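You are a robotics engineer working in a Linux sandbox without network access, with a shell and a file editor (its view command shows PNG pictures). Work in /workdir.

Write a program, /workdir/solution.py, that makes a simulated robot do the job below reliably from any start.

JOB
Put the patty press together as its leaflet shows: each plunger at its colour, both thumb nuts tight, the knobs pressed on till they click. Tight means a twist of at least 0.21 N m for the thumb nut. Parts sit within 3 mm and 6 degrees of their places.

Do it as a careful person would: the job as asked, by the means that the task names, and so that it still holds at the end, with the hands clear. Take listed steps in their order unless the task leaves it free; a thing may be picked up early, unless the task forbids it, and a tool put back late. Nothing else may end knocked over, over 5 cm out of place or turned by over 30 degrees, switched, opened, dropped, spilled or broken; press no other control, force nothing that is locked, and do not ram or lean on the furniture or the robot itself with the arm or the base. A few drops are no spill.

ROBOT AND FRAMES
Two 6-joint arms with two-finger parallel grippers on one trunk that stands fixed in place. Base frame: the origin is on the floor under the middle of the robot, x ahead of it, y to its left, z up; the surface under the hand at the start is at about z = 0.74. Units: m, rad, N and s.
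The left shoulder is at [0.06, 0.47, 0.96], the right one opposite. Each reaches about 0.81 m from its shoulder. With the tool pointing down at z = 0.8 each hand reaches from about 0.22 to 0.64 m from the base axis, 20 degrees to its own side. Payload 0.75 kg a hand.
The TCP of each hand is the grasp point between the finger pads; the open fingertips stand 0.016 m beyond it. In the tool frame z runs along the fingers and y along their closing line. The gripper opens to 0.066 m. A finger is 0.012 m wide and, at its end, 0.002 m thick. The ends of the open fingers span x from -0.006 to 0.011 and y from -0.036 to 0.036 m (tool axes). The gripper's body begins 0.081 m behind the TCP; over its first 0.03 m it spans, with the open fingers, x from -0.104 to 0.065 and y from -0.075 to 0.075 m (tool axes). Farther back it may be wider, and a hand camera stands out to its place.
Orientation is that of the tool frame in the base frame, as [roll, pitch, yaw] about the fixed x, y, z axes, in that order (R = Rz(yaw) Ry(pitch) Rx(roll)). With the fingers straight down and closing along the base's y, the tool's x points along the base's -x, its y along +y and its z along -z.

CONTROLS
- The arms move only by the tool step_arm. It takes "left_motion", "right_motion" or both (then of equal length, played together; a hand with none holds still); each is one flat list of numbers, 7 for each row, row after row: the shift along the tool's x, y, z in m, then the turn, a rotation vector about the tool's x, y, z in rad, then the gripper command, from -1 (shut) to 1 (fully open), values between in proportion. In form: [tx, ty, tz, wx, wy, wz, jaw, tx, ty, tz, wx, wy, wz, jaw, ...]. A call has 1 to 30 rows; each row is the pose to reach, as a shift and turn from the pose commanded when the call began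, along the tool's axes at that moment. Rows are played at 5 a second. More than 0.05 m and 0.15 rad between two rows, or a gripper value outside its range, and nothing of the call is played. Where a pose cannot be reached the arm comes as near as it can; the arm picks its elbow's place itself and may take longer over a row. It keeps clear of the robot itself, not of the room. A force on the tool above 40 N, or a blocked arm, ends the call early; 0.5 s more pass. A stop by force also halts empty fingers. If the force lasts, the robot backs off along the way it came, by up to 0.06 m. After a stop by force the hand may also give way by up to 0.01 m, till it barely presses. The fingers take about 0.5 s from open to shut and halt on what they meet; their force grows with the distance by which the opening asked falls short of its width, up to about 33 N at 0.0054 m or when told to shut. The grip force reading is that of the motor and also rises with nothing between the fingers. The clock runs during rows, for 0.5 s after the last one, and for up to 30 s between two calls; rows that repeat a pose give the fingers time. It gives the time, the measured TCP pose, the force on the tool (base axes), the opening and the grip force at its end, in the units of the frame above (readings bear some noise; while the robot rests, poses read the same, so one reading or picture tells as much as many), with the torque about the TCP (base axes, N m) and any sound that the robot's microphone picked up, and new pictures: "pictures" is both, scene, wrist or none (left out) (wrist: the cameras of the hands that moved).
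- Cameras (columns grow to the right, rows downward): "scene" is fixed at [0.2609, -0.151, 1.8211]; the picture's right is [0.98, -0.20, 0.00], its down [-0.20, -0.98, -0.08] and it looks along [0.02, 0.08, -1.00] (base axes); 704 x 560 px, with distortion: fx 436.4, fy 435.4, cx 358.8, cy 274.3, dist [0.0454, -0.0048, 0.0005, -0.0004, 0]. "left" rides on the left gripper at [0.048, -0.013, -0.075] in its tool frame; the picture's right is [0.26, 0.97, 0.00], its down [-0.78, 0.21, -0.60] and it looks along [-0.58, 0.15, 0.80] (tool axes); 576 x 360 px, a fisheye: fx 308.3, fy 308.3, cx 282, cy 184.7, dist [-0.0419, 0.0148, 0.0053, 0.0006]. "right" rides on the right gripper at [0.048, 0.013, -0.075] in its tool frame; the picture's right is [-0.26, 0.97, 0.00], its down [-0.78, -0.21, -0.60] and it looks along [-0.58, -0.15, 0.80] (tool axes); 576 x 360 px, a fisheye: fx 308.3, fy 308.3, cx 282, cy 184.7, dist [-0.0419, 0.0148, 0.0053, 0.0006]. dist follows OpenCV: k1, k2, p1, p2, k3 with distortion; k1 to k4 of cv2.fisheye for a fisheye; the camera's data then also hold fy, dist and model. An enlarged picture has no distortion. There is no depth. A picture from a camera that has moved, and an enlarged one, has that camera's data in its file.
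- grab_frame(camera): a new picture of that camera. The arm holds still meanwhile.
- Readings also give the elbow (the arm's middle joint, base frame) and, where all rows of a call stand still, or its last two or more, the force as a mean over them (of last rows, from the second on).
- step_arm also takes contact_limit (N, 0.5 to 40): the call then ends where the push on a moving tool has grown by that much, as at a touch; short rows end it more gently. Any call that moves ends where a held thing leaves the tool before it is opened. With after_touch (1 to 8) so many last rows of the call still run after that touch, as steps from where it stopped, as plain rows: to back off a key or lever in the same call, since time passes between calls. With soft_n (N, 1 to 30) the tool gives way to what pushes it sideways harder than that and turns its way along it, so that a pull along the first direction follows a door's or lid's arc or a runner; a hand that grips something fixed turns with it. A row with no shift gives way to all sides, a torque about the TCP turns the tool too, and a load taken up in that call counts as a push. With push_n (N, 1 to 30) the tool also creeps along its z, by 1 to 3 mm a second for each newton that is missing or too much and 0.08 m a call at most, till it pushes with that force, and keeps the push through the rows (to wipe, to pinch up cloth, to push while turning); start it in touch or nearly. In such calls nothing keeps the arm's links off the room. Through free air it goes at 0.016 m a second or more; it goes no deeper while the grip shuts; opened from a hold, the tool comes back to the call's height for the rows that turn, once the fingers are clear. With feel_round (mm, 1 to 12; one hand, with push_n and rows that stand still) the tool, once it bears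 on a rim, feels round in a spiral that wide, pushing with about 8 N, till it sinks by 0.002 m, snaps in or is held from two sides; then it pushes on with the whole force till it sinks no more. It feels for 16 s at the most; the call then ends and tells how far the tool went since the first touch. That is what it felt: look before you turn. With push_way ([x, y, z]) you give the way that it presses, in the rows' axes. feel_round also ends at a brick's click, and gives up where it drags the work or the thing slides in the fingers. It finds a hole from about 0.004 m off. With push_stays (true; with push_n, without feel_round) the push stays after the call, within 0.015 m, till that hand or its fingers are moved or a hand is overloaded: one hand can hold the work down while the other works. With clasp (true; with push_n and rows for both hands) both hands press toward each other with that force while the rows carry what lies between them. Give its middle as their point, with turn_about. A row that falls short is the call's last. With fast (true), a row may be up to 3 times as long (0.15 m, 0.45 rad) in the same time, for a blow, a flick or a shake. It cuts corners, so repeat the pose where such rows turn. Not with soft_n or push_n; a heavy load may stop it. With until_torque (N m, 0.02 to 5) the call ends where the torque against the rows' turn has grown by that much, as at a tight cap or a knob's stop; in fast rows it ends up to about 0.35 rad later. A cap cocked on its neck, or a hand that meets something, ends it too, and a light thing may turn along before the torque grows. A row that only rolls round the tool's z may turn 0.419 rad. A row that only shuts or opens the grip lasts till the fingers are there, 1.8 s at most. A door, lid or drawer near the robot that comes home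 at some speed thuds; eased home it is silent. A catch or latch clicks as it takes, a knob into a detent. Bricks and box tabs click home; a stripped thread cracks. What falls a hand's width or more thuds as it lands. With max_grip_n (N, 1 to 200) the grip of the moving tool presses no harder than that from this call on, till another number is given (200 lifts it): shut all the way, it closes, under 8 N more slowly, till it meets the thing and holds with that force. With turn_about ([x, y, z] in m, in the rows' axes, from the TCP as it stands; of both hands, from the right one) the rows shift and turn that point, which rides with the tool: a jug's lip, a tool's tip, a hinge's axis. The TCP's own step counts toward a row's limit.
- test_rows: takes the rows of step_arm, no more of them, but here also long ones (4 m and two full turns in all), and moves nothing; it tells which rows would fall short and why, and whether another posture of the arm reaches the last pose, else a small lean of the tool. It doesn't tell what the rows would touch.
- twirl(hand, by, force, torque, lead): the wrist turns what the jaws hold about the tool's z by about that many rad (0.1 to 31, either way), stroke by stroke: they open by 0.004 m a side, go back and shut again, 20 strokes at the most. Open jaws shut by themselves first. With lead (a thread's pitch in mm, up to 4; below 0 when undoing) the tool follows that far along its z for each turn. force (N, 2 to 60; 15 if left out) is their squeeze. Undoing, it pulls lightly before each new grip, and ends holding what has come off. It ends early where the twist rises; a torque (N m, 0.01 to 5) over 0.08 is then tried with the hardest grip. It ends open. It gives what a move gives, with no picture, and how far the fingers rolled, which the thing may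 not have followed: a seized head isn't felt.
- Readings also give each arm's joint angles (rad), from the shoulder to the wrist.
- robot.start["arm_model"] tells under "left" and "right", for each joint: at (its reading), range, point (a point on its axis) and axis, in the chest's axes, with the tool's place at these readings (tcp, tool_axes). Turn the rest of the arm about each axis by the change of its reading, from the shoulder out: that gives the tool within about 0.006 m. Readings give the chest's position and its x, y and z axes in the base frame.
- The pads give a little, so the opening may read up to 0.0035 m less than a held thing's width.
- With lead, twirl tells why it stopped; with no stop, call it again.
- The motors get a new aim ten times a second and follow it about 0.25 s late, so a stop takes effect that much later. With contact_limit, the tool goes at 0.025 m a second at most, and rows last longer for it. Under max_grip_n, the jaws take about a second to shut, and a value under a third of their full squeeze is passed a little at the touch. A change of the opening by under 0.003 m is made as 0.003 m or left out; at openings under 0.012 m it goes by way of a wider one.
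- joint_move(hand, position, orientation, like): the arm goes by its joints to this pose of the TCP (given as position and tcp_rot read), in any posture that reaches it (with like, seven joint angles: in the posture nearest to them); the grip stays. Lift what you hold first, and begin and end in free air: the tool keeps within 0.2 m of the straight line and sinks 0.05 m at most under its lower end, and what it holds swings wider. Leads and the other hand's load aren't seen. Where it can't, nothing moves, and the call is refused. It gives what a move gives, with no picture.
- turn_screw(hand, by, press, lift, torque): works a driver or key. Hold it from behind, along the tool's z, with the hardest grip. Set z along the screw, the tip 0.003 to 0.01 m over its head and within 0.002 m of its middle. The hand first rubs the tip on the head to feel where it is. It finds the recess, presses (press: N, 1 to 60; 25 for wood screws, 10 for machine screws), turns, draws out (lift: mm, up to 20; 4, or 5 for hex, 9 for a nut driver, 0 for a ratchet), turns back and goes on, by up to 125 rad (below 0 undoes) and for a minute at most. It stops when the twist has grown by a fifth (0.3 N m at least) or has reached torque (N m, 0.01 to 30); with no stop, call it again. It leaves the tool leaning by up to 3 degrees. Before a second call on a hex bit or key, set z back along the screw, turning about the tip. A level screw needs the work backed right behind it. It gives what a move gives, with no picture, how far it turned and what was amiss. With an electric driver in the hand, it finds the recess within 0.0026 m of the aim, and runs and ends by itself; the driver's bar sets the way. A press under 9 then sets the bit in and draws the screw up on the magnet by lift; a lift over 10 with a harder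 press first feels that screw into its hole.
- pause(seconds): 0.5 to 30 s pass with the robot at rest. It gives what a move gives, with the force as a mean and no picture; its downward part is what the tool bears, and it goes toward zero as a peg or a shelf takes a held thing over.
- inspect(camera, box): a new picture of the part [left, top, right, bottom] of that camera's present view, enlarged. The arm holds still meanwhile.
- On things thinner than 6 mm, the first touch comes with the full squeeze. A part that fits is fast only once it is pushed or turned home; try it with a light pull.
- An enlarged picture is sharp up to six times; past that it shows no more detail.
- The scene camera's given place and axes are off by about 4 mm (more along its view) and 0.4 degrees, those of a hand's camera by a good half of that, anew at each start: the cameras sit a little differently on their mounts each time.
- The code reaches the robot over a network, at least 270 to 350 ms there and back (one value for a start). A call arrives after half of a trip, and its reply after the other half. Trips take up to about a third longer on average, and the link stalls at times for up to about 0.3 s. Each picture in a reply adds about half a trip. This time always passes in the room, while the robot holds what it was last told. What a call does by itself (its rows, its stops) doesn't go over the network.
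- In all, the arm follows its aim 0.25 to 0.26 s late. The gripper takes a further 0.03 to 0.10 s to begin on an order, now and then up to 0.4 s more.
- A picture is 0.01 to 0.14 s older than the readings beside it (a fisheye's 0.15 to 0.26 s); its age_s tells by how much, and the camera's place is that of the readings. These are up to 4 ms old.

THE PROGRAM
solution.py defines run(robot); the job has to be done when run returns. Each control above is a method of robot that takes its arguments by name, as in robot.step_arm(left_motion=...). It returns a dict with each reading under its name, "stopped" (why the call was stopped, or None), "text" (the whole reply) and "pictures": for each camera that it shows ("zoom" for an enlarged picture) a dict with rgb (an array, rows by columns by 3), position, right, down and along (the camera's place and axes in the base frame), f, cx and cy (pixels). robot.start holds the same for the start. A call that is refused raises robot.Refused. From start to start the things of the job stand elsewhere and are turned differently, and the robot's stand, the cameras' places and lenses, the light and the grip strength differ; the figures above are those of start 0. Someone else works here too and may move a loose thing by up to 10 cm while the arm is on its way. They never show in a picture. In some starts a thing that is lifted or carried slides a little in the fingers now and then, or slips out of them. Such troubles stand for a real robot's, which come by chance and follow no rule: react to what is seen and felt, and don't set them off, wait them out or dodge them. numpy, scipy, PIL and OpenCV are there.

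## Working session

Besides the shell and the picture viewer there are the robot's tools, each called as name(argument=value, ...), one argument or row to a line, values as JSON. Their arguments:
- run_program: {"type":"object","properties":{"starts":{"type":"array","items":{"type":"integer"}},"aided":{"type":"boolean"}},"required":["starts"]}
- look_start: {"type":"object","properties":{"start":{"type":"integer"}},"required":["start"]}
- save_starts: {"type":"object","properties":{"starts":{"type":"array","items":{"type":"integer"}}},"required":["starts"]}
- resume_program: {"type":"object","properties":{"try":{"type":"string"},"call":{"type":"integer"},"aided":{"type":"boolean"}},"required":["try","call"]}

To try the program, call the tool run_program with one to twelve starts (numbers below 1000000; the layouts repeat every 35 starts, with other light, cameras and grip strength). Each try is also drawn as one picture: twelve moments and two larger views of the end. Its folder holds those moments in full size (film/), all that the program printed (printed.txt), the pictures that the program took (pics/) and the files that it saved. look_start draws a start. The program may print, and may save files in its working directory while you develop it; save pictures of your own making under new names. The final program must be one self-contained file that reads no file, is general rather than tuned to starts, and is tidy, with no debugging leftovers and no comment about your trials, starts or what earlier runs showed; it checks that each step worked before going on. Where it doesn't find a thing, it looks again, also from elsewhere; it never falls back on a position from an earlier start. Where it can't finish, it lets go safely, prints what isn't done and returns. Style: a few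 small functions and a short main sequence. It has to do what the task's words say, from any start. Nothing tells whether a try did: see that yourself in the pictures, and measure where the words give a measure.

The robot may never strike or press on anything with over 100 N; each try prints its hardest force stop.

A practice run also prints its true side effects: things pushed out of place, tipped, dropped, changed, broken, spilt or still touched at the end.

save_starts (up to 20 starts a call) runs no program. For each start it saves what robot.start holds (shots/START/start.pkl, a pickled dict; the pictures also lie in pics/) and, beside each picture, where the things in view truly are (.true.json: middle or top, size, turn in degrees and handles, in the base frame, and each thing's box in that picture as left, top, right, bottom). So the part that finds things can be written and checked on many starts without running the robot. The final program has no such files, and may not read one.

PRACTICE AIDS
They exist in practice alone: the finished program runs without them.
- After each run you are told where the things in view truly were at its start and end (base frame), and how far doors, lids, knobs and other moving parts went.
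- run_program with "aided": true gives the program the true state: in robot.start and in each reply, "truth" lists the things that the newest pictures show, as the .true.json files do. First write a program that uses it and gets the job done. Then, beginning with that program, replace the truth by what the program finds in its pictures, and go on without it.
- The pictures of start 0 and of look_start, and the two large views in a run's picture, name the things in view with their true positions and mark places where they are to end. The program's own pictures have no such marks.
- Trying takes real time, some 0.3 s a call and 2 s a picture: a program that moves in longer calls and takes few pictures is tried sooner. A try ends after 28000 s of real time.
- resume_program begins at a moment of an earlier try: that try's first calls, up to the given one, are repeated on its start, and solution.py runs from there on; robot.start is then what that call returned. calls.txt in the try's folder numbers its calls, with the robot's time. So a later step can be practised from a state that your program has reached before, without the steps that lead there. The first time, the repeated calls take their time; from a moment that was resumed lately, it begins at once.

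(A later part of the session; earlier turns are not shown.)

```bash
cd /workdir; ls -la src dev runs; wc -l src/*
```

```text
dev:
total 300
drwxr-xr-x 2 agent agent   4096 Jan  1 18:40 .
drwxr-xr-x 8 agent agent   4096 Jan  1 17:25 ..
-rwxr-xr-x 1 agent agent    448 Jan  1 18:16 build.sh
-rw-r--r-- 1 agent agent   1453 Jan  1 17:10 e1.py
-rw-r--r-- 1 agent agent   2517 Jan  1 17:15 e2.py
-rw-r--r-- 1 agent agent   1203 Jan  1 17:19 e3.py
-rw-r--r-- 1 agent agent   1167 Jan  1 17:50 e4.py
-rw-r--r-- 1 agent agent    800 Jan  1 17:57 e5.py
-rw-r--r-- 1 agent agent   1232 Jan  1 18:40 e6.py
-rw-r--r-- 1 agent agent 100688 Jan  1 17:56 id.pkl
-rw-r--r-- 1 agent agent   3617 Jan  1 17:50 kin.py
-rw-r--r-- 1 agent agent    601 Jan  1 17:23 ld.py
-rw-r--r-- 1 agent agent   1277 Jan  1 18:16 lib.py
-rw-r--r-- 1 agent agent  73683 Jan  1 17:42 loc.pkl
-rw-r--r-- 1 agent agent  27493 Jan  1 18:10 maps.pkl
-rw-r--r-- 1 agent agent    591 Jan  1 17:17 mont.py
-rw-r--r-- 1 agent agent    958 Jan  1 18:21 ov.py
-rw-r--r-- 1 agent agent   1667 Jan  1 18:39 rec.py
-rw-r--r-- 1 agent agent   2332 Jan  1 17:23 t_col.py
-rw-r--r-- 1 agent agent    926 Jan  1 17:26 t_fing.py
-rw-r--r-- 1 agent agent   2385 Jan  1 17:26 t_fing2.py
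-rw-r--r-- 1 agent agent    756 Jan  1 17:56 t_id.py
-rw-r--r-- 1 agent agent   1379 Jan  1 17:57 t_id2.py
-rw-r--r-- 1 agent agent   1271 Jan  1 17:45 t_kp.py
-rw-r--r-- 1 agent agent   1550 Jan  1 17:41 t_loc.py
-rw-r--r-- 1 agent agent    580 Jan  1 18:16 t_plan.py
-rw-r--r-- 1 agent agent    932 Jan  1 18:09 t_reach.py
-rw-r--r-- 1 agent agent   1044 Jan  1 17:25 t_sv.py

runs:
total 100
drwxr-xr-x 25 agent agent 4096 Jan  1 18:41 .
drwxr-xr-x  8 agent agent 4096 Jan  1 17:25 ..
drwxr-xr-x  4 agent agent 4096 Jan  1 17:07 002_start0
drwxr-xr-x  4 agent agent 4096 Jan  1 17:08 003_start0
drwxr-xr-x  4 agent agent 4096 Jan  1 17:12 004_start0
drwxr-xr-x  4 agent agent 4096 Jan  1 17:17 005_start0
drwxr-xr-x  4 agent agent 4096 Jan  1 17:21 006_start1
drwxr-xr-x  4 agent agent 4096 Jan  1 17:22 007_start11
drwxr-xr-x  4 agent agent 4096 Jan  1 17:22 007_start12
drwxr-xr-x  4 agent agent 4096 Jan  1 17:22 007_start2
drwxr-xr-x  4 agent agent 4096 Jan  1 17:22 007_start3
drwxr-xr-x  4 agent agent 4096 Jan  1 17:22 007_start4
drwxr-xr-x  4 agent agent 4096 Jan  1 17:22 007_start5
drwxr-xr-x  4 agent agent 4096 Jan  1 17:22 007_start7
drwxr-xr-x  4 agent agent 4096 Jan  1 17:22 007_start8
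drwxr-xr-x  4 agent agent 4096 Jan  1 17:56 008_start0
drwxr-xr-x  4 agent agent 4096 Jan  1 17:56 008_start1
drwxr-xr-x  4 agent agent 4096 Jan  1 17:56 008_start2
drwxr-xr-x  4 agent agent 4096 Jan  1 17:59 009_start0
drwxr-xr-x  4 agent agent 4096 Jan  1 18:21 010_start1
drwxr-xr-x  4 agent agent 4096 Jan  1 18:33 011_start1
drwxr-xr-x  4 agent agent 4096 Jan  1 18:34 011_start12
drwxr-xr-x  4 agent agent 4096 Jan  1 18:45 012_start0
drwxr-xr-x  4 agent agent 4096 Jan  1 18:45 012_start3
drwxr-xr-x  4 agent agent 4096 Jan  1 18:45 012_start7

src:
total 84
drwxr-xr-x 2 agent agent  4096 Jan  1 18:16 .
drwxr-xr-x 8 agent agent  4096 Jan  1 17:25 ..
-rw-r--r-- 1 agent agent  1543 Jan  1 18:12 a_geom.py
-rw-r--r-- 1 agent agent  4665 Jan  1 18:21 b_shapes.py
-rw-r--r-- 1 agent agent 11238 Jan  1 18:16 c_vision.py
-rw-r--r-- 1 agent agent  6031 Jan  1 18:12 d_survey.py
-rw-r--r-- 1 agent agent  9657 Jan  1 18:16 e_arm.py
-rw-r--r-- 1 agent agent  4686 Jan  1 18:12 f_plan.py
-rw-r--r-- 1 agent agent  4460 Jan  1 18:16 g_sight.py
-rw-r--r-- 1 agent agent  7943 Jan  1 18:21 h_bench.py
-rw-r--r-- 1 agent agent  4753 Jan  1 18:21 i_job.py
   61 src/a_geom.py
   93 src/b_shapes.py
  211 src/c_vision.py
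  113 src/d_survey.py
  204 src/e_arm.py
   96 src/f_plan.py
   84 src/g_sight.py
  160 src/h_bench.py
   94 src/i_job.py
 1116 total
```

```bash
cd /workdir; cat src/a_geom.py src/b_shapes.py src/c_vision.py
```

```text
"""Assembles the patty press as its leaflet shows.

The scene camera maps the parts. Each hand finds its own true pose by fitting that map to its camera's
pictures, and is steered joint by joint with its sag and friction allowed for.
"""
from itertools import permutations, product

import cv2
import numpy as np
from scipy.spatial import ConvexHull
from scipy.spatial.transform import Rotation

MM, DEG = 1e-3, np.pi / 180
TABLE = 0.74
UP = np.array([0.0, 0.0, 1.0])
inv, norm = np.linalg.inv, np.linalg.norm


class Failed(Exception):
    """A step that could not be done."""


# ---------------------------------------------------------------- poses

def turn(vector):
    return cv2.Rodrigues(np.array(vector, float))[0]


def turn_of(matrix):
    return Rotation.from_matrix(matrix).as_rotvec()


def pose(position=(0, 0, 0), axes=np.eye(3)):
    result = np.eye(4)
    result[:3, :3], result[:3, 3] = axes, position
    return result


def carry(frame, points):
    return np.asarray(points, float) @ frame[:3, :3].T + frame[:3, 3]


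def shifted(frame, by):
    return pose(by) @ frame


def twist(six, pivot):
    """The motion that turns by six[3:] about the pivot and then shifts by six[:3]."""
    axes = turn(six[3:])
    return pose(pivot + six[:3] - axes @ pivot, axes)


def gap(start, end):
    """The shift and the turn from one pose to another, in the base's axes."""
    return np.r_[end[:3, 3] - start[:3, 3], turn_of(end[:3, :3] @ start[:3, :3].T)]


def tilt_of(frame):
    return np.arccos(np.clip(frame[2, 2], -1, 1))


# ---------------------------------------------------------------- shapes (given in mm)

def round_shape(*profile, at=0.0, sides=40):
    """The corners of a convex turned shape, from (radius, height) pairs."""
    angle = np.arange(sides) * 2 * np.pi / sides
    return MM * np.concatenate([np.c_[r * np.cos(angle), at + r * np.sin(angle), z + 0 * angle] for r, z in profile])


def box_shape(xs, ys, zs):
    return MM * np.array([(x, y, z) for x in xs for y in ys for z in zs], float)


class Solid:
    def __init__(self, corners):
        hull = ConvexHull(corners)
        self.corners, self.planes = corners, np.unique(hull.equations.round(7), axis=0)
        self.middle = corners.mean(0)
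        self.reach = norm(corners - self.middle, axis=1).max()
        skin = np.linspace(corners[hull.simplices], corners[np.roll(hull.simplices, 1, 1)], 2 + int(self.reach / (3 * MM)))
        skin = skin[::-1].reshape(-1, 3)
        self.skin = skin[np.unique(np.round(skin / (5 * MM)), axis=0, return_index=True)[1]]

    def distance(self, points):
        """How near the nearest of the points comes to the solid, at the least."""
        near = points[norm(points - self.middle, axis=1) < self.reach + 0.04]
        return (near @ self.planes[:, :3].T + self.planes[:, 3]).max(1).min(initial=0.04)

    def blocks(self, eye, points, margin):
        """Which lines of sight, ending a little short of their points, pass through the solid grown by margin."""
        rays = points - eye
        length = norm(rays, axis=1)
        hit = norm(np.cross(rays, self.middle - eye), axis=1) < (self.reach + 2 * abs(margin)) * length
        slope = rays[hit] @ self.planes[:, :3].T
        with np.errstate(divide='ignore', invalid='ignore'):
            cut = (margin - self.planes[:, 3] - self.planes[:, :3] @ eye) / slope
        enter = np.where(slope < 0, cut, 0).max(1, initial=0)
        leave = np.where(slope >= 0, cut, 1).min(1, initial=1)
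        hit[hit] = enter < np.minimum(leave, 1 - max(0, 3 * margin) / length[hit])
        return hit


PLATE, PEG_TOP, POST_TOP = 14, 23, 98
PEGS, POSTS = (66, 0, -66), (118.5, -118.5)
COLOURS = ('red', 'yellow', 'green')
FINGERTIP = np.r_[box_shape((-2.6, 7.3), (0.2, 2), (16.9,)), box_shape((-19.5, 16.4), (4.9, 23.3), (-30,))]
BODIES = {
    'disc': [round_shape((23.5, 0), (23.5, 13.5), (22, 15))],
    'ring': [round_shape((28, 0), (28, 42))],
    'plunger': [round_shape((22, 0), (23.5, 1.5), (23.5, 12)), round_shape((5, 12), (5, 94), sides=16),
                round_shape((3.5, 94), (3.5, 102.5), (2, 104), sides=16)],
    'spacer': [round_shape((11, 0), (11, 55), sides=24)],
    'bar': [box_shape((-16, 16), (-135, 135), (0, 12))],
    'nut': [round_shape((15, 0), (15, 15))],
    'knob': [round_shape((11, 0), (11, 12), sides=24), round_shape((18, 12), (18, 23), (17, 25), (14, 26))],
    'base': [box_shape((-47.5, 47.5), (-135, 135), (0, PLATE))]
    + [round_shape((5, PLATE), (5, POST_TOP), at=y, sides=12) for y in POSTS]
    + [round_shape((5, PLATE), (5, PEG_TOP), at=y, sides=12) for y in PEGS],
    'tip': [FINGERTIP],
    'finger': [FINGERTIP, np.r_[box_shape((-19.5, 16.4), (4, 24), (-29,)), box_shape((-30, 24), (0, 30), (-81,))]],
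    'hand': [box_shape((-25, 25), (-75, 75), (-105, -81)), box_shape((-104, 0), (-22, 22), (-135, -83)),
             box_shape((0, 66), (-30, 30), (-100, -70)), box_shape((-32, 32), (-30, 30), (-230, -81))],
}
SOLIDS = {kind: [Solid(corners) for corners in shapes] for kind, shapes in BODIES.items()}
FACES = {
    'ring': [(round_shape((28, 42)), 'grey'), (round_shape((25, 42)), '-grey')],
    'nut': [(round_shape((4, 15), sides=20), 'hole')],
    'bar': [(round_shape((6, 12), at=y, sides=20), '-blue') for y in PEGS + POSTS],
    'base': [(box_shape((-47.5, 47.5), (-135, 135), (PLATE,)), 'grey')],
}


class Part:
    """A rigid thing, with its frame under the middle of its foot."""

    def __init__(self, kind, tone, frame, labels=()):
        self.kind, self.tone, self.frame, self.labels = kind, tone, frame, labels
        self.solids = SOLIDS[kind]
        self.fitted = False

    def __str__(self):
        return f'{self.tone} {self.kind}' if self.tone in COLOURS else self.kind

    @property
    def place(self):
        return self.frame[:3, 3]

    def outlines(self):
        """Convex shapes whose borders show in a picture, each with the tone inside it."""
        shapes = [] if self.tone == 'grey' else [(solid.corners, self.tone) for solid in self.solids]
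        labels = [(box_shape((-45.5, -32.8), (y - 25, y + 25), (PLATE,)), tone) for y, tone in zip(PEGS, self.labels)]
        return shapes + FACES.get(self.kind, []) + labels


# ---------------------------------------------------------------- pictures

WOOD = np.array([1.0, 0.81, 0.58])
EDGE_WEIGHT = 0.25


def ramp(value, low, high):
    return np.clip((value - low) / (high - low), 0, 1)


def likeness(rgb, tone):
    """How much colours, scaled so that the table reads as WOOD, look like a tone (0 to 1)."""
    if tone[0] == '-':
        return 1 - likeness(rgb, tone[1:])
    red, green, blue = np.moveaxis(np.maximum(rgb, 0) + 0.03, -1, 0)
    warm, cool = np.log(red / green), np.log(blue / green)
    if tone == 'teal':
        return ramp(warm, 0.0, -0.45) * ramp(cool, -0.45, -0.25) * ramp(cool, 0.35, 0.2)
    if tone == 'green':
        return ramp(warm, 0.0, -0.45) * ramp(cool, -0.15, -0.35)
    if tone == 'blue':
        return ramp(warm, 0.0, -0.35) * ramp(cool, 0.1, 0.3)
    if tone == 'red':
        return ramp(warm, 0.35, 0.7) * ramp(cool, -0.55, -0.35)
    if tone in ('yellow', 'brass'):
        return ramp(cool, -0.42, -0.85 if tone == 'yellow' else -0.7) * ramp(warm, -0.2, 0) * ramp(red, 0.15, 0.35)
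    if tone == 'grey':
        return ramp(cool, -0.3, -0.1) * ramp(abs(warm), 0.3, 0.15) * ramp(green, 0.15, 0.45)
    if tone == 'black':
        return ramp(red + green + blue, 1.6, 0.9) * ramp(abs(warm), 0.6, 0.4)
    if tone == 'hole':
        return ramp(red, 0.65, 0.3)
    return ramp(abs(warm - 0.21), 0.2, 0.1) * ramp(abs(cool + 0.37), 0.27, 0.17) * ramp(red, 0.25, 0.45)


def wood_colour(rgb, otherwise):
    pixels = rgb[::3, ::3].reshape(-1, 3) + 1.0
    warm, cool = np.log(pixels[:, 0] / pixels[:, 1]), np.log(pixels[:, 2] / pixels[:, 1])
    wood = (warm > 0.04) & (warm < 0.45) & (cool < -0.15) & (cool > -0.65) & (pixels[:, 0] > 60)
    return np.median(pixels[wood], axis=0) if wood.mean() > 0.08 else otherwise


class View:
    """A picture with its camera."""

    def __init__(self, picture, wood=140 * WOOD):
        self.lens = picture
        self.frame = pose(picture['position'], Rotation.from_matrix(
            np.column_stack([picture['right'], picture['down'], picture['along']])).as_matrix())
        self.wood = wood_colour(picture['rgb'], wood)
        self.rgb = cv2.GaussianBlur((picture['rgb'] * (WOOD / self.wood)).astype(np.float32), (0, 0), 0.7)
        self.size = np.array(self.rgb.shape[1::-1])

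    @property
    def eye(self):
        return self.frame[:3, 3]

    def project(self, points):
        x, y, z = np.moveaxis((points - self.eye) @ self.frame[:3, :3], -1, 0)
        lens, across = self.lens, np.hypot(x, y) + 1e-12
        if lens.get('model') == 'fisheye':
            angle = np.arctan2(across, z)
            scale = angle * np.polyval([*lens['dist'][::-1], 1], angle ** 2) / across
        else:
            scale = 1 / np.maximum(z, 1e-6)
            scale = scale * np.polyval([*lens.get('dist', (0, 0))[1::-1], 1], (across * scale) ** 2)
        return np.stack([lens['cx'] + lens['f'] * scale * x, lens['cy'] + lens.get('fy', lens['f']) * scale * y], -1)

    def covers(self, pixels, margin=0):
        return ((pixels >= margin) & (pixels <= self.size - 1 - margin)).all(-1)

    def sample(self, pixels, image=None):
        grid = np.clip(pixels, -1, self.size).astype(np.float32)
        return cv2.remap(self.rgb if image is None else image, grid[..., 0], grid[..., 1], cv2.INTER_LINEAR,
                         borderMode=cv2.BORDER_REPLICATE)


def border(view, corners, spacing):
    """Points along a convex shape's border as the view sees it, and the same points nudged outward."""
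    sight = corners.mean(0) - view.eye
    sight /= norm(sight)
    side = np.cross(sight, np.eye(3)[np.argmin(abs(sight))])
    side /= norm(side)
    rays = corners - view.eye
    if (rays @ sight).min() < 0.002:
        return np.zeros((2, 0, 3))
    flat = rays @ np.c_[side, np.cross(sight, side)] / (rays @ sight)[:, None]
    order = cv2.convexHull((1e3 * flat).astype(np.float32), returnPoints=False).ravel()
    start, end = rays[order], rays[np.roll(order, -1)]
    normal = np.cross(end, start)
    span = norm(normal, axis=1) / (norm(start, axis=1) * norm(end, axis=1)) * view.lens['f']
    total = np.r_[0, np.cumsum(span)]
    count = int(np.clip(total[-1] / spacing, 12, 400))
    along = np.interp((np.arange(count) + 0.5) / count * total[-1], total, np.arange(len(total)))
    edge = along.astype(int)
    points = view.eye + start[edge] + (along - edge)[:, None] * (end - start)[edge]
    return np.array([points, points + 0.5 * MM * normal[edge] / norm(normal[edge], axis=1)[:, None]])


class Edges:
    """The borders of some parts that a view should show, given all things that may hide them."""

    def __init__(self, view, parts, things, spacing=4.0):
        found = [(border(view, carry(part.frame, corners), spacing), tone, index)
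                 for index, part in enumerate(parts) for corners, tone in part.outlines()]
        points, outside = np.concatenate([pair for pair, _, _ in found], axis=1)
        tones = np.concatenate([[tone] * pair.shape[1] for pair, tone, _ in found])
        owner = np.concatenate([[index] * pair.shape[1] for pair, _, index in found]).astype(int)
        shown = view.covers(view.project(points), 4)
        for thing in things:
            back = inv(thing.frame)
            own = owner == (parts.index(thing) if thing in parts else -1)
            for chosen, margin in ((own & shown, -0.2 * MM), (~own & shown, 1.0 * MM)):
                for solid in thing.solids if chosen.any() else ():
                    shown[chosen] &= ~solid.blocks(carry(back, view.eye), carry(back, points[chosen]), margin)
            alike = shown & (tones == thing.tone) & (thing.tone != 'grey')
            for solid in thing.solids if alike.any() else ():
                shown[alike] &= ~solid.blocks(carry(back, view.eye), carry(back, 3 * outside[alike] - 2 * view.eye), 0)
        self.points, self.outside, self.tones, self.owner = points[shown], outside[shown], tones[shown], owner[shown]

    def in_picture(self, view, motion):
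        pixels = view.project(carry(motion, self.points))
        normals = view.project(carry(motion, self.outside)) - pixels
        return pixels, normals / (norm(normals, axis=1)[:, None] + 1e-12)

    def search(self, view, motion, reach):
        """Looks across each border for the step out of its tone; gives pixels, normals and strengths."""
        pixels, normals = self.in_picture(view, motion)
        steps = np.arange(-np.ceil(reach) - 2.5, np.ceil(reach) + 2.6, 0.5)
        line = view.sample(pixels[:, None] + steps[:, None] * normals[:, None])
        like = np.zeros(line.shape[:2])
        for tone in set(self.tones):
            like[self.tones == tone] = likeness(line[self.tones == tone], tone)
        slope = norm(line[:, 6:-4] - line[:, 4:-6], axis=2)
        drop = np.clip(like[:, 1:-9] - like[:, 9:-1], 0, 1)
        steps, rows = steps[5:-5], np.arange(len(line))
        peak = np.pad((slope[:, 1:-1] >= slope[:, :-2]) & (slope[:, 1:-1] >= slope[:, 2:]), ((0, 0), (1, 1)))
        strength = peak * drop * ramp(slope, 0.01, 0.06)
        best = np.argmax(strength * slope ** 0.3 * (1 - 0.5 * (steps / steps[-1]) ** 2), axis=1).clip(1, len(steps) - 2)
        before, top, after = (slope[rows, best + k] for k in (-1, 0, 1))
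        offset = steps[best] + 0.25 * np.clip((after - before) / (2 * top - before - after + 1e-9), -1, 1)
        found = pixels + offset[:, None] * normals
        return found, normals, ramp(strength[rows, best], 0.1, 0.5) * view.covers(found, 2)


class Fit:
    """The rigid motion about a pivot that brings parts onto their borders in some views.

    spread holds how far (m, rad) each of the six ways is expected to be off (0 holds that way fixed), or is the
    root of their covariance. support tells for each part how much of its expected border was found, seen how
    many points of it were expected, and doubt is the covariance that is left.
    """

    def __init__(self, views, parts, things, pivot, spread, reaches=(8, 4, 2)):
        edges = [(view, Edges(view, parts, things)) for view in views]
        edges = [(view, edge) for view, edge in edges if len(edge.points)]
        self.spread = np.diag(spread) if np.ndim(spread) == 1 else spread
        self.pivot, self.amounts, self.doubt = pivot, np.zeros(6), self.spread @ self.spread.T
        self.seen, self.support = np.zeros(len(parts)), np.zeros(len(parts))
        if edges:
            for reach in reaches:
                found = [edge.search(view, self.motion, reach) for view, edge in edges]
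                for width in (reach / 2, reach / 3, reach / 4):
                    misfit, strength = self.improve(edges, found, max(width, 0.5))
            owner = np.concatenate([edge.owner for _, edge in edges])
            self.seen = np.bincount(owner, minlength=len(parts))
            self.support = np.bincount(owner, strength * (abs(misfit) < 1.5), len(parts)) / np.maximum(self.seen, 1)

    @property
    def motion(self):
        return twist(self.spread @ self.amounts, self.pivot)

    @property
    def quality(self):
        return self.support @ self.seen / self.seen.sum() if self.seen.sum() >= 12 else 0.0

    def improve(self, edges, found, width):
        def misfit_at(amounts):
            motion = twist(self.spread @ amounts, self.pivot)
            return np.concatenate([((view.project(carry(motion, edge.points)) - pixels) * normals).sum(1)
                                   for (view, edge), (pixels, normals, _) in zip(edges, found)])
        misfit, strength = misfit_at(self.amounts), np.concatenate([strength for _, _, strength in found])
        slopes = np.stack([(misfit_at(self.amounts + 1e-4 * way) - misfit) * 1e4 for way in np.eye(6)], 1)
        weight = EDGE_WEIGHT * strength / (1 + (misfit / (2 * width)) ** 2) ** 2
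        cover = inv(slopes.T @ (weight[:, None] * slopes) + np.eye(6))
        step = -cover @ (slopes.T @ (weight * misfit) + self.amounts)
        self.amounts, self.doubt = self.amounts + step, self.spread @ cover @ self.spread.T
        return misfit + slopes @ step, strength


def best_guess(view, parts, things, pivot, guesses):
    """Of many motions (rows of six), the one that lays the parts' borders best onto the picture."""
    edges = Edges(view, parts, things, spacing=10.0)
    if not len(edges.points):
        return np.eye(4)
    _, normals = edges.in_picture(view, np.eye(4))
    moved = np.einsum('gij,nj->gni', Rotation.from_rotvec(guesses[:, 3:]).as_matrix(), edges.points - pivot) + pivot + guesses[:, None, :3]
    pixels, score = view.project(moved), np.zeros(len(guesses))
    for tone in set(edges.tones):
        like, pick = cv2.GaussianBlur(likeness(view.rgb, tone).astype(np.float32), (0, 0), 2.0), edges.tones == tone
        at, out = pixels[:, pick], 3 * normals[pick]
        score += ((view.sample(at - out, like) - view.sample(at + out, like)) * view.covers(at)).sum(1)
    return twist(guesses[np.argmax(score)], pivot)


def grid(*ranges):
    """All combinations of (half width, step) ranges; 0 stands for a way that is held."""
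    axes = [np.arange(-r[0], r[0] + 1e-9, r[1]) if r else [0.0] for r in ranges]
    return np.stack(np.meshgrid(*axes, indexing='ij'), -1).reshape(-1, len(axes))
```

```bash
cd /workdir; cat src/d_survey.py src/e_arm.py
```

```text
# ---------------------------------------------------------------- finding the parts from above

CELL = 1.5 * MM
ON_TABLE = (5 * MM, 5 * MM, 0, 0, 0, 0)
# kind, tone, how many, and the heights and the radius (mm) of its widest round
ROUND_PARTS = [('disc', 'teal', 3, (10,), 23.5), ('ring', 'grey', 3, (42,), 28), ('spacer', 'black', 2, (3, 53), 11),
               *[('plunger', tone, 1, (8,), 23.5) for tone in COLOURS],
               *[('knob', tone, 1, (20,), 18) for tone in COLOURS], ('nut', 'brass', 2, (15,), 15)]


class Plan:
    """Views flattened onto level planes over a rectangle of the table."""

    def __init__(self, views, low, high):
        self.views = views
        self.xy = np.stack(np.meshgrid(*[np.arange(a, b, CELL) for a, b in zip(low, high)], indexing='ij'), -1)

    def likeness(self, tone, height):
        points = np.dstack([self.xy, np.full(self.xy.shape[:2], TABLE + height * MM)])
        rgb = np.zeros(points.shape, np.float32)
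        for view in self.views:
            pixels = view.project(points)
            rgb = np.where(view.covers(pixels, 1)[..., None], view.sample(pixels), rgb)
        return likeness(rgb, tone).astype(np.float32)

    def peaks(self, score, count, apart):
        score = score.copy()
        for _ in range(count):
            at = np.unravel_index(np.argmax(score), score.shape)
            if score[at] > 0.15:
                yield self.xy[at], score[at]
            score[norm(self.xy - self.xy[at], axis=2) < apart] = 0


def band_mean(image, inner, outer):
    """The mean over a round band (mm) about each cell of a plan."""
    span = np.arange(-int(outer * MM / CELL) - 1, int(outer * MM / CELL) + 2) * CELL / MM
    distance = np.hypot(span[:, None], span)
    kernel = ((distance >= inner) & (distance <= outer)).astype(np.float32)
    return cv2.filter2D(image, -1, kernel / kernel.sum())


def round_score(plan, kind, tone, height, radius):
    like = plan.likeness(tone, height)
    if kind == 'ring':
        score = (band_mean(like, 25.3, 27.7) - band_mean(like, 30, 34)) * band_mean(plan.likeness('hole', height), 0, 18)
    elif kind == 'nut':
        score = (band_mean(like, 6, 14) - band_mean(like, 18, 22)) * band_mean(plan.likeness('hole', height), 0, 2.5)
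    else:
        score = np.minimum(band_mean(like, 0, radius / 2), band_mean(like, 0.75 * radius, radius - 1))
        score -= band_mean(like, radius + 1.5, radius + 5.5)
    return score * ramp(band_mean(plan.likeness('wood', 0), radius + 5, radius + 25), 0.15, 0.45)


def settle(views, part, things, spread=ON_TABLE, reaches=(5, 3, 2)):
    """Moves a part's frame onto its borders in the views and tells how much of them was found."""
    fit = Fit(views, [part], things, part.place.copy(), spread, reaches)
    part.frame = fit.motion @ part.frame
    return fit.quality


def long_blobs(plan, mask, length, width):
    """The frames of the mask's patches that are about this long and wide (mm)."""
    for contour in cv2.findContours(mask.astype(np.uint8), cv2.RETR_EXTERNAL, cv2.CHAIN_APPROX_NONE)[0]:
        corners = plan.xy[0, 0] + CELL * cv2.boxPoints(cv2.minAreaRect(contour))[:, ::-1]
        short, long = sorted([corners[1] - corners[0], corners[2] - corners[1]], key=norm)
        if abs(norm(long) / MM - length) < 0.12 * length and abs(norm(short) / MM - width) < 0.3 * width + 3:
            yield pose([*corners.mean(0), TABLE], turn(UP * np.arctan(-long[0] / (long[1] + 1e-9))))


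def find_base(views, plan):
    """The base, from its row of three coloured labels."""
    tones = [plan.likeness(tone, PLATE) for tone in COLOURS]
    row = cv2.morphologyEx(cv2.morphologyEx(1.0 * (sum(tones) > 0.5), cv2.MORPH_OPEN, np.ones((3, 3))),
                           cv2.MORPH_CLOSE, np.ones((15, 15)))
    found = []
    for frame in long_blobs(plan, row, 182, 13):
        for half_turn in (0, np.pi):
            middle = frame @ pose(axes=turn(UP * half_turn)) @ pose([39 * MM, 0, 0])
            spots = (carry(middle, [(-39 * MM, y * MM, 0) for y in PEGS])[:, :2] - plan.xy[0, 0]) / CELL
            labels = [COLOURS[np.argmax([like[tuple(spot.round().astype(int))] for like in tones])] for spot in spots]
            base = Part('base', 'grey', middle, labels)
            if len(set(labels)) == 3:
                found.append((settle(views, base, [base], (5 * MM, 5 * MM, 0, 0, 0, 3 * DEG)), base))
    return max(found, key=lambda pair: pair[0]) if found else (0, None)


def find_loose(views, plan, known):
    """The loose parts that stand upright in the plan, apart from the known things."""
    parts = []
    for frame in long_blobs(plan, plan.likeness('blue', 6) > 0.5, 270, 34):
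        bar = Part('bar', 'blue', frame)
        if all(thing.kind != 'bar' for thing in known + parts) and settle(views, bar, known + [bar], (5 * MM, 5 * MM, 0, 0, 0, 3 * DEG)) > 0.5:
            parts.append(bar)
    for kind, tone, count, heights, radius in ROUND_PARTS:
        count -= sum((thing.kind, thing.tone) == (kind, tone) for thing in known)
        scores, found = np.min([round_score(plan, kind, tone, height, radius) for height in heights], 0), []
        for xy, score in plan.peaks(scores, count and count + 4, 1.5 * radius * MM):
            part = Part(kind, tone, pose([*xy, TABLE]))
            if not any(overlap(part, other) for other in known + parts):
                found.append((settle(views, part, known + parts + [part]), score, part))
        found.sort(key=lambda entry: -entry[0] * entry[1])
        if DEBUG: print(kind, tone, [(round(float(s), 2), round(float(t), 2)) for s, t, _ in found])  # dev
        parts += [part for support, _, part in found[:count] if support > 0.4]
    return parts


def overlap(part, other):
    """Whether a part's middle lies within another thing's outline, seen from above."""
    corners = carry(other.frame, np.concatenate([solid.corners for solid in other.solids]))[:, :2]
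    return cv2.pointPolygonTest(cv2.convexHull(corners.astype(np.float32)), tuple(part.place[:2]), True) > -5 * MM


# ---------------------------------------------------------------- the arms

SHOULDERS = {'left': np.array([0.06, 0.47, 0.96]), 'right': np.array([0.06, -0.47, 0.96])}
UPPER, CRANK, FORE, HAND = np.hypot(0.05955, 0.3), np.arctan2(0.05955, 0.3), 0.3, 0.1997
AXES = np.eye(3)[[2, 1, 1, 2, 1, 2]]
LINKS = np.array([(0, 0, 0), (0.05955, 0, 0.3), (0, 0, FORE), (0, 0, 0), (0, 0, HAND), (0, 0, 0)])
LOWEST, HIGHEST = np.array([(-2.9, 2.9), (-1.7, 1.2), (CRANK + 0.25, 2.9), (-2.0, 2.0), (0.2, 2.12), (-2.92, 2.92)]).T
STIFFNESS = np.array([70.0, 265.0, 230.0, 30.0, 75.0, 20.0])
WIDEST = 0.066


def chain(shoulder, joints):
    """The frame after each link; the last one is the tool's."""
    frames = [pose(shoulder)]
    for angle, axis, link in zip(joints, AXES, LINKS):
        axes = turn(axis * angle)
        frames.append(frames[-1] @ pose(axes @ link, axes))
    return frames[1:]


def jacobian(shoulder, joints):
    frames = np.array(chain(shoulder, joints))
    axes = np.einsum('nij,nj->ni', frames[:, :3, :3], AXES)
    return np.c_[np.cross(axes, frames[-1, :3, 3] - np.r_[[shoulder], frames[:-1, :3, 3]]), axes].T


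def solve(shoulder, tool):
    """The joint angles for a pose of the tool, with the elbow up; out of reach, the elbow comes out straight."""
    x, y, z = wrist = tool[:3, 3] - HAND * tool[:3, 2] - shoulder
    bend = np.arccos(np.clip((wrist @ wrist - UPPER ** 2 - FORE ** 2) / (2 * UPPER * FORE), -1, 1))
    heading = np.arctan2(y, x)
    upper = np.arctan2(np.hypot(x, y), z) - np.arctan2(FORE * np.sin(bend), UPPER + FORE * np.cos(bend))
    rest = turn((0, -upper - bend, 0)) @ turn((0, 0, -heading)) @ tool[:3, :3]
    return np.array([heading, upper - CRANK, bend + CRANK, np.arctan2(rest[1, 2], rest[0, 2]),
                     np.arccos(np.clip(rest[2, 2], -1, 1)), np.arctan2(rest[2, 1], -rest[2, 0])])


def sag_and_play(joints):
    """How far each joint hangs past its command, and how far friction holds it off that."""
    fore = FORE * np.sin(joints[1] + joints[2])
    out = UPPER * np.sin(joints[1] + CRANK) + fore
    return (np.array([0, 0.043 * out, 0.031 * fore + 0.013 * np.sin(joints[1] + joints[2] + joints[4]), 0, 0, 0]),
            np.array([0.0044, 0.0015 + 0.0217 * out, 0.005, 0.0014, 0.001, 0.0046]))


class Arm:
    """What is known of one arm. Its error holds six joint offsets and a shift, which turn readings into the map's poses."""

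    def __init__(self, side, reply):
        self.side, self.shoulder = side, SHOULDERS[side]
        self.error, self.doubt = np.zeros(9), np.diag(np.square([0.02, 0.02, 0.02, 0.05, 0.05, 0.05] + [0.008] * 3))
        self.opening, self.load, self.held, self.grip = WIDEST, 0.0, None, None
        self.lens_shifts, self.wood, self.seen_at = [], 140 * WOOD, None
        self.read(reply)
        self.command = self.reading

    def read(self, reply):
        axes = Rotation.from_euler('xyz', reply[f'{self.side}_tcp_rot']).as_matrix()
        self.reading, self.width = pose(reply[f'{self.side}_position'], axes), reply[f'{self.side}_width']
        self.joints = solve(self.shoulder, self.reading)

    @property
    def tool(self):
        return self.tool_at(self.joints)

    def tool_at(self, joints):
        return shifted(chain(self.shoulder, joints + self.error[:6])[-1], self.error[6:])

    def joints_for(self, tool):
        return solve(self.shoulder, shifted(tool, -self.error[6:])) - self.error[:6]

    def reaches(self, tool, spare=0.0):
        joints = self.joints_for(tool)
        return np.all((joints > LOWEST + spare) & (joints < HIGHEST - spare))

    def drawn_in(self, tool):
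        """The pose, drawn level toward the shoulder as far as needed to reach it."""
        inward = (self.shoulder - tool[:3, 3]) * (1, 1, 0)
        for _ in range(60):
            if self.joints_for(tool)[2] > LOWEST[2]:
                break
            tool = shifted(tool, 0.004 * inward)
        return tool

    def give(self, joints, force):
        """How far the joints give under a force at the tool."""
        return jacobian(self.shoulder, joints)[:3].T @ force / STIFFNESS

    def commands(self, path, pushes):
        """The poses to command so that the joints follow a path while the tool pushes with these forces.

        Each joint is led by its friction the way it goes; the last pose lets the lead go.
        """
        way, before, result = np.zeros(6), self.joints, []
        for index, (joints, push) in enumerate(zip(path, pushes)):
            way = np.clip(way + (joints - before) / 0.0015, -1, 1) * (index < len(path) - 1)
            sag, play = sag_and_play(joints)
            aim = joints - sag + play * way + self.give(joints, push + self.load * UP)
            result.append(chain(self.shoulder, np.clip(aim, LOWEST - 0.1, HIGHEST + 0.02))[-1])
            before = joints
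        return result

    def weigh(self, aim):
        """Learns what the hand bears from how far it hangs under its aim."""
        drop = (self.tool_at(aim) - self.tool)[2, 3]
        self.load += 0.7 * np.clip(drop / (jacobian(self.shoulder, aim)[2] @ self.give(aim, UP)), -3, 3)
        self.load = np.clip(self.load, -3, 6)

    def fingers(self, tool, width):
        return [Part('finger', 'black', tool @ np.diag([1, side, 1, 1]) @ pose([0, width / 2, 0])) for side in (1, -1)]

    def body(self, tool, width):
        return self.fingers(tool, width) + [Part('hand', 'black', tool)]


def eased(length, step):
    """Shares of a way, one for each row, that start and end gently and never step farther than this."""
    count = int(np.ceil(length / step))
    speeds = np.r_[0.3, 0.7, np.ones(count - 2), 0.7, 0.3] if count > 2 else np.ones(count + 1)
    return np.cumsum(speeds) / speeds.sum()


def joint_path(arm, stops):
    """Rows of joint angles through some stops."""
    path = []
    for start, end in zip(stops, stops[1:]):
        sweep = [jacobian(arm.shoulder, joints) @ (end - start) for joints in (start, (start + end) / 2, end)]
        length = max(max(norm(six[:3]) / 0.033, norm(six[3:]) / 0.115) for six in sweep)
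        path += [start + share * (end - start) for share in eased(length, 1.0)] if length > 0.02 else [end]
    return path


def line_paths(arms, ends, step):
    """Rows of joint angles for each arm, along straight lines that take equally long."""
    sixes = [gap(arm.tool, end) for arm, end in zip(arms, ends)]
    shares = eased(max(max(norm(six[:3]) / step, norm(six[3:]) / 0.08) for six in sixes), 1.0)
    return [[arm.joints_for(arm.drawn_in(twist(share * six, arm.tool[:3, 3]) @ arm.tool)) for share in shares]
            for arm, six in zip(arms, sixes)]


class Body:
    """The robot's calls, in terms of the arms."""

    def __init__(self, robot):
        self.robot = robot
        self.arms = [Arm(side, robot.start) for side in SHOULDERS]
        self.sounds = ''

    def call(self, name, **arguments):
        reply = getattr(self.robot, name)(**arguments)
        for arm in self.arms:
            arm.read(reply)
        self.sounds += ''.join(line for line in reply['text'].splitlines() if 'sound' in line or 'heard' in line)
        return reply

    def joint_move(self, arm, reading):
        self.call('joint_move', hand=arm.side, position=reading[:3, 3].tolist(),
                  orientation=Rotation.from_matrix(reading[:3, :3]).as_euler('xyz').tolist())
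        arm.command = reading

    def play(self, arms, paths, pushes=None, look=False, **options):
        """Plays rows of joint angles, one path for each arm, and comes to rest at their ends."""
        paths = [list(path) + [path[-1]] * 3 for path in paths]
        pushes = np.zeros((len(paths[0]), 3)) if pushes is None else list(pushes) + [pushes[-1]] * 3
        plans = [arm.commands(path, pushes) for arm, path in zip(arms, paths)]
        calls = np.array_split(np.arange(len(pushes)), -(-len(pushes) // 30))
        for rows in calls:
            motions = {f'{arm.side}_motion': [float(x) for row in rows for x in self.row(arm, plan[row])]
                       for arm, plan in zip(arms, plans)}
            reply = self.call('step_arm', pictures='wrist' if look and rows is calls[-1] else 'none', **motions, **options)
            for arm, plan in zip(arms, plans):
                arm.command = arm.reading if reply['stopped'] else plan[rows[-1]]
            if reply['stopped']:
                print('STOPPED', reply['stopped'])  # dev
                break
        return reply

    @staticmethod
    def row(arm, command):
        step = inv(arm.command) @ command
        return [*step[:3, 3], *turn_of(step[:3, :3]), max(-1.0, 2 * arm.opening / WIDEST - 1)]

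    def move(self, arms, ends, step=0.012, look=False):
        """A straight move through free air."""
        paths = line_paths(arms, ends, step)
        reply = self.play(arms, paths, look=look)
        for arm, path in zip(arms, paths):
            arm.weigh(path[-1])
        return reply

    def align(self, arms, ends, within=0.6 * MM):
        """Moves till the readings put each tool right over its end."""
        for _ in range(5):
            self.move(arms, ends, 0.008)
            misses = np.array([gap(arm.tool, end) for arm, end in zip(arms, ends)])
            if norm(misses[:, :2], axis=1).max() < within and abs(misses[:, 2]).max() < 3 * within:
                break
        log('align', _, misses * 1e3, [arm.load for arm in arms])  # dev

    def set_jaws(self, arms, opening):
        for arm in arms:
            arm.opening = opening
        return self.call('step_arm', pictures='none',
                         **{f'{arm.side}_motion': self.row(arm, arm.command) * 3 for arm in arms})
```

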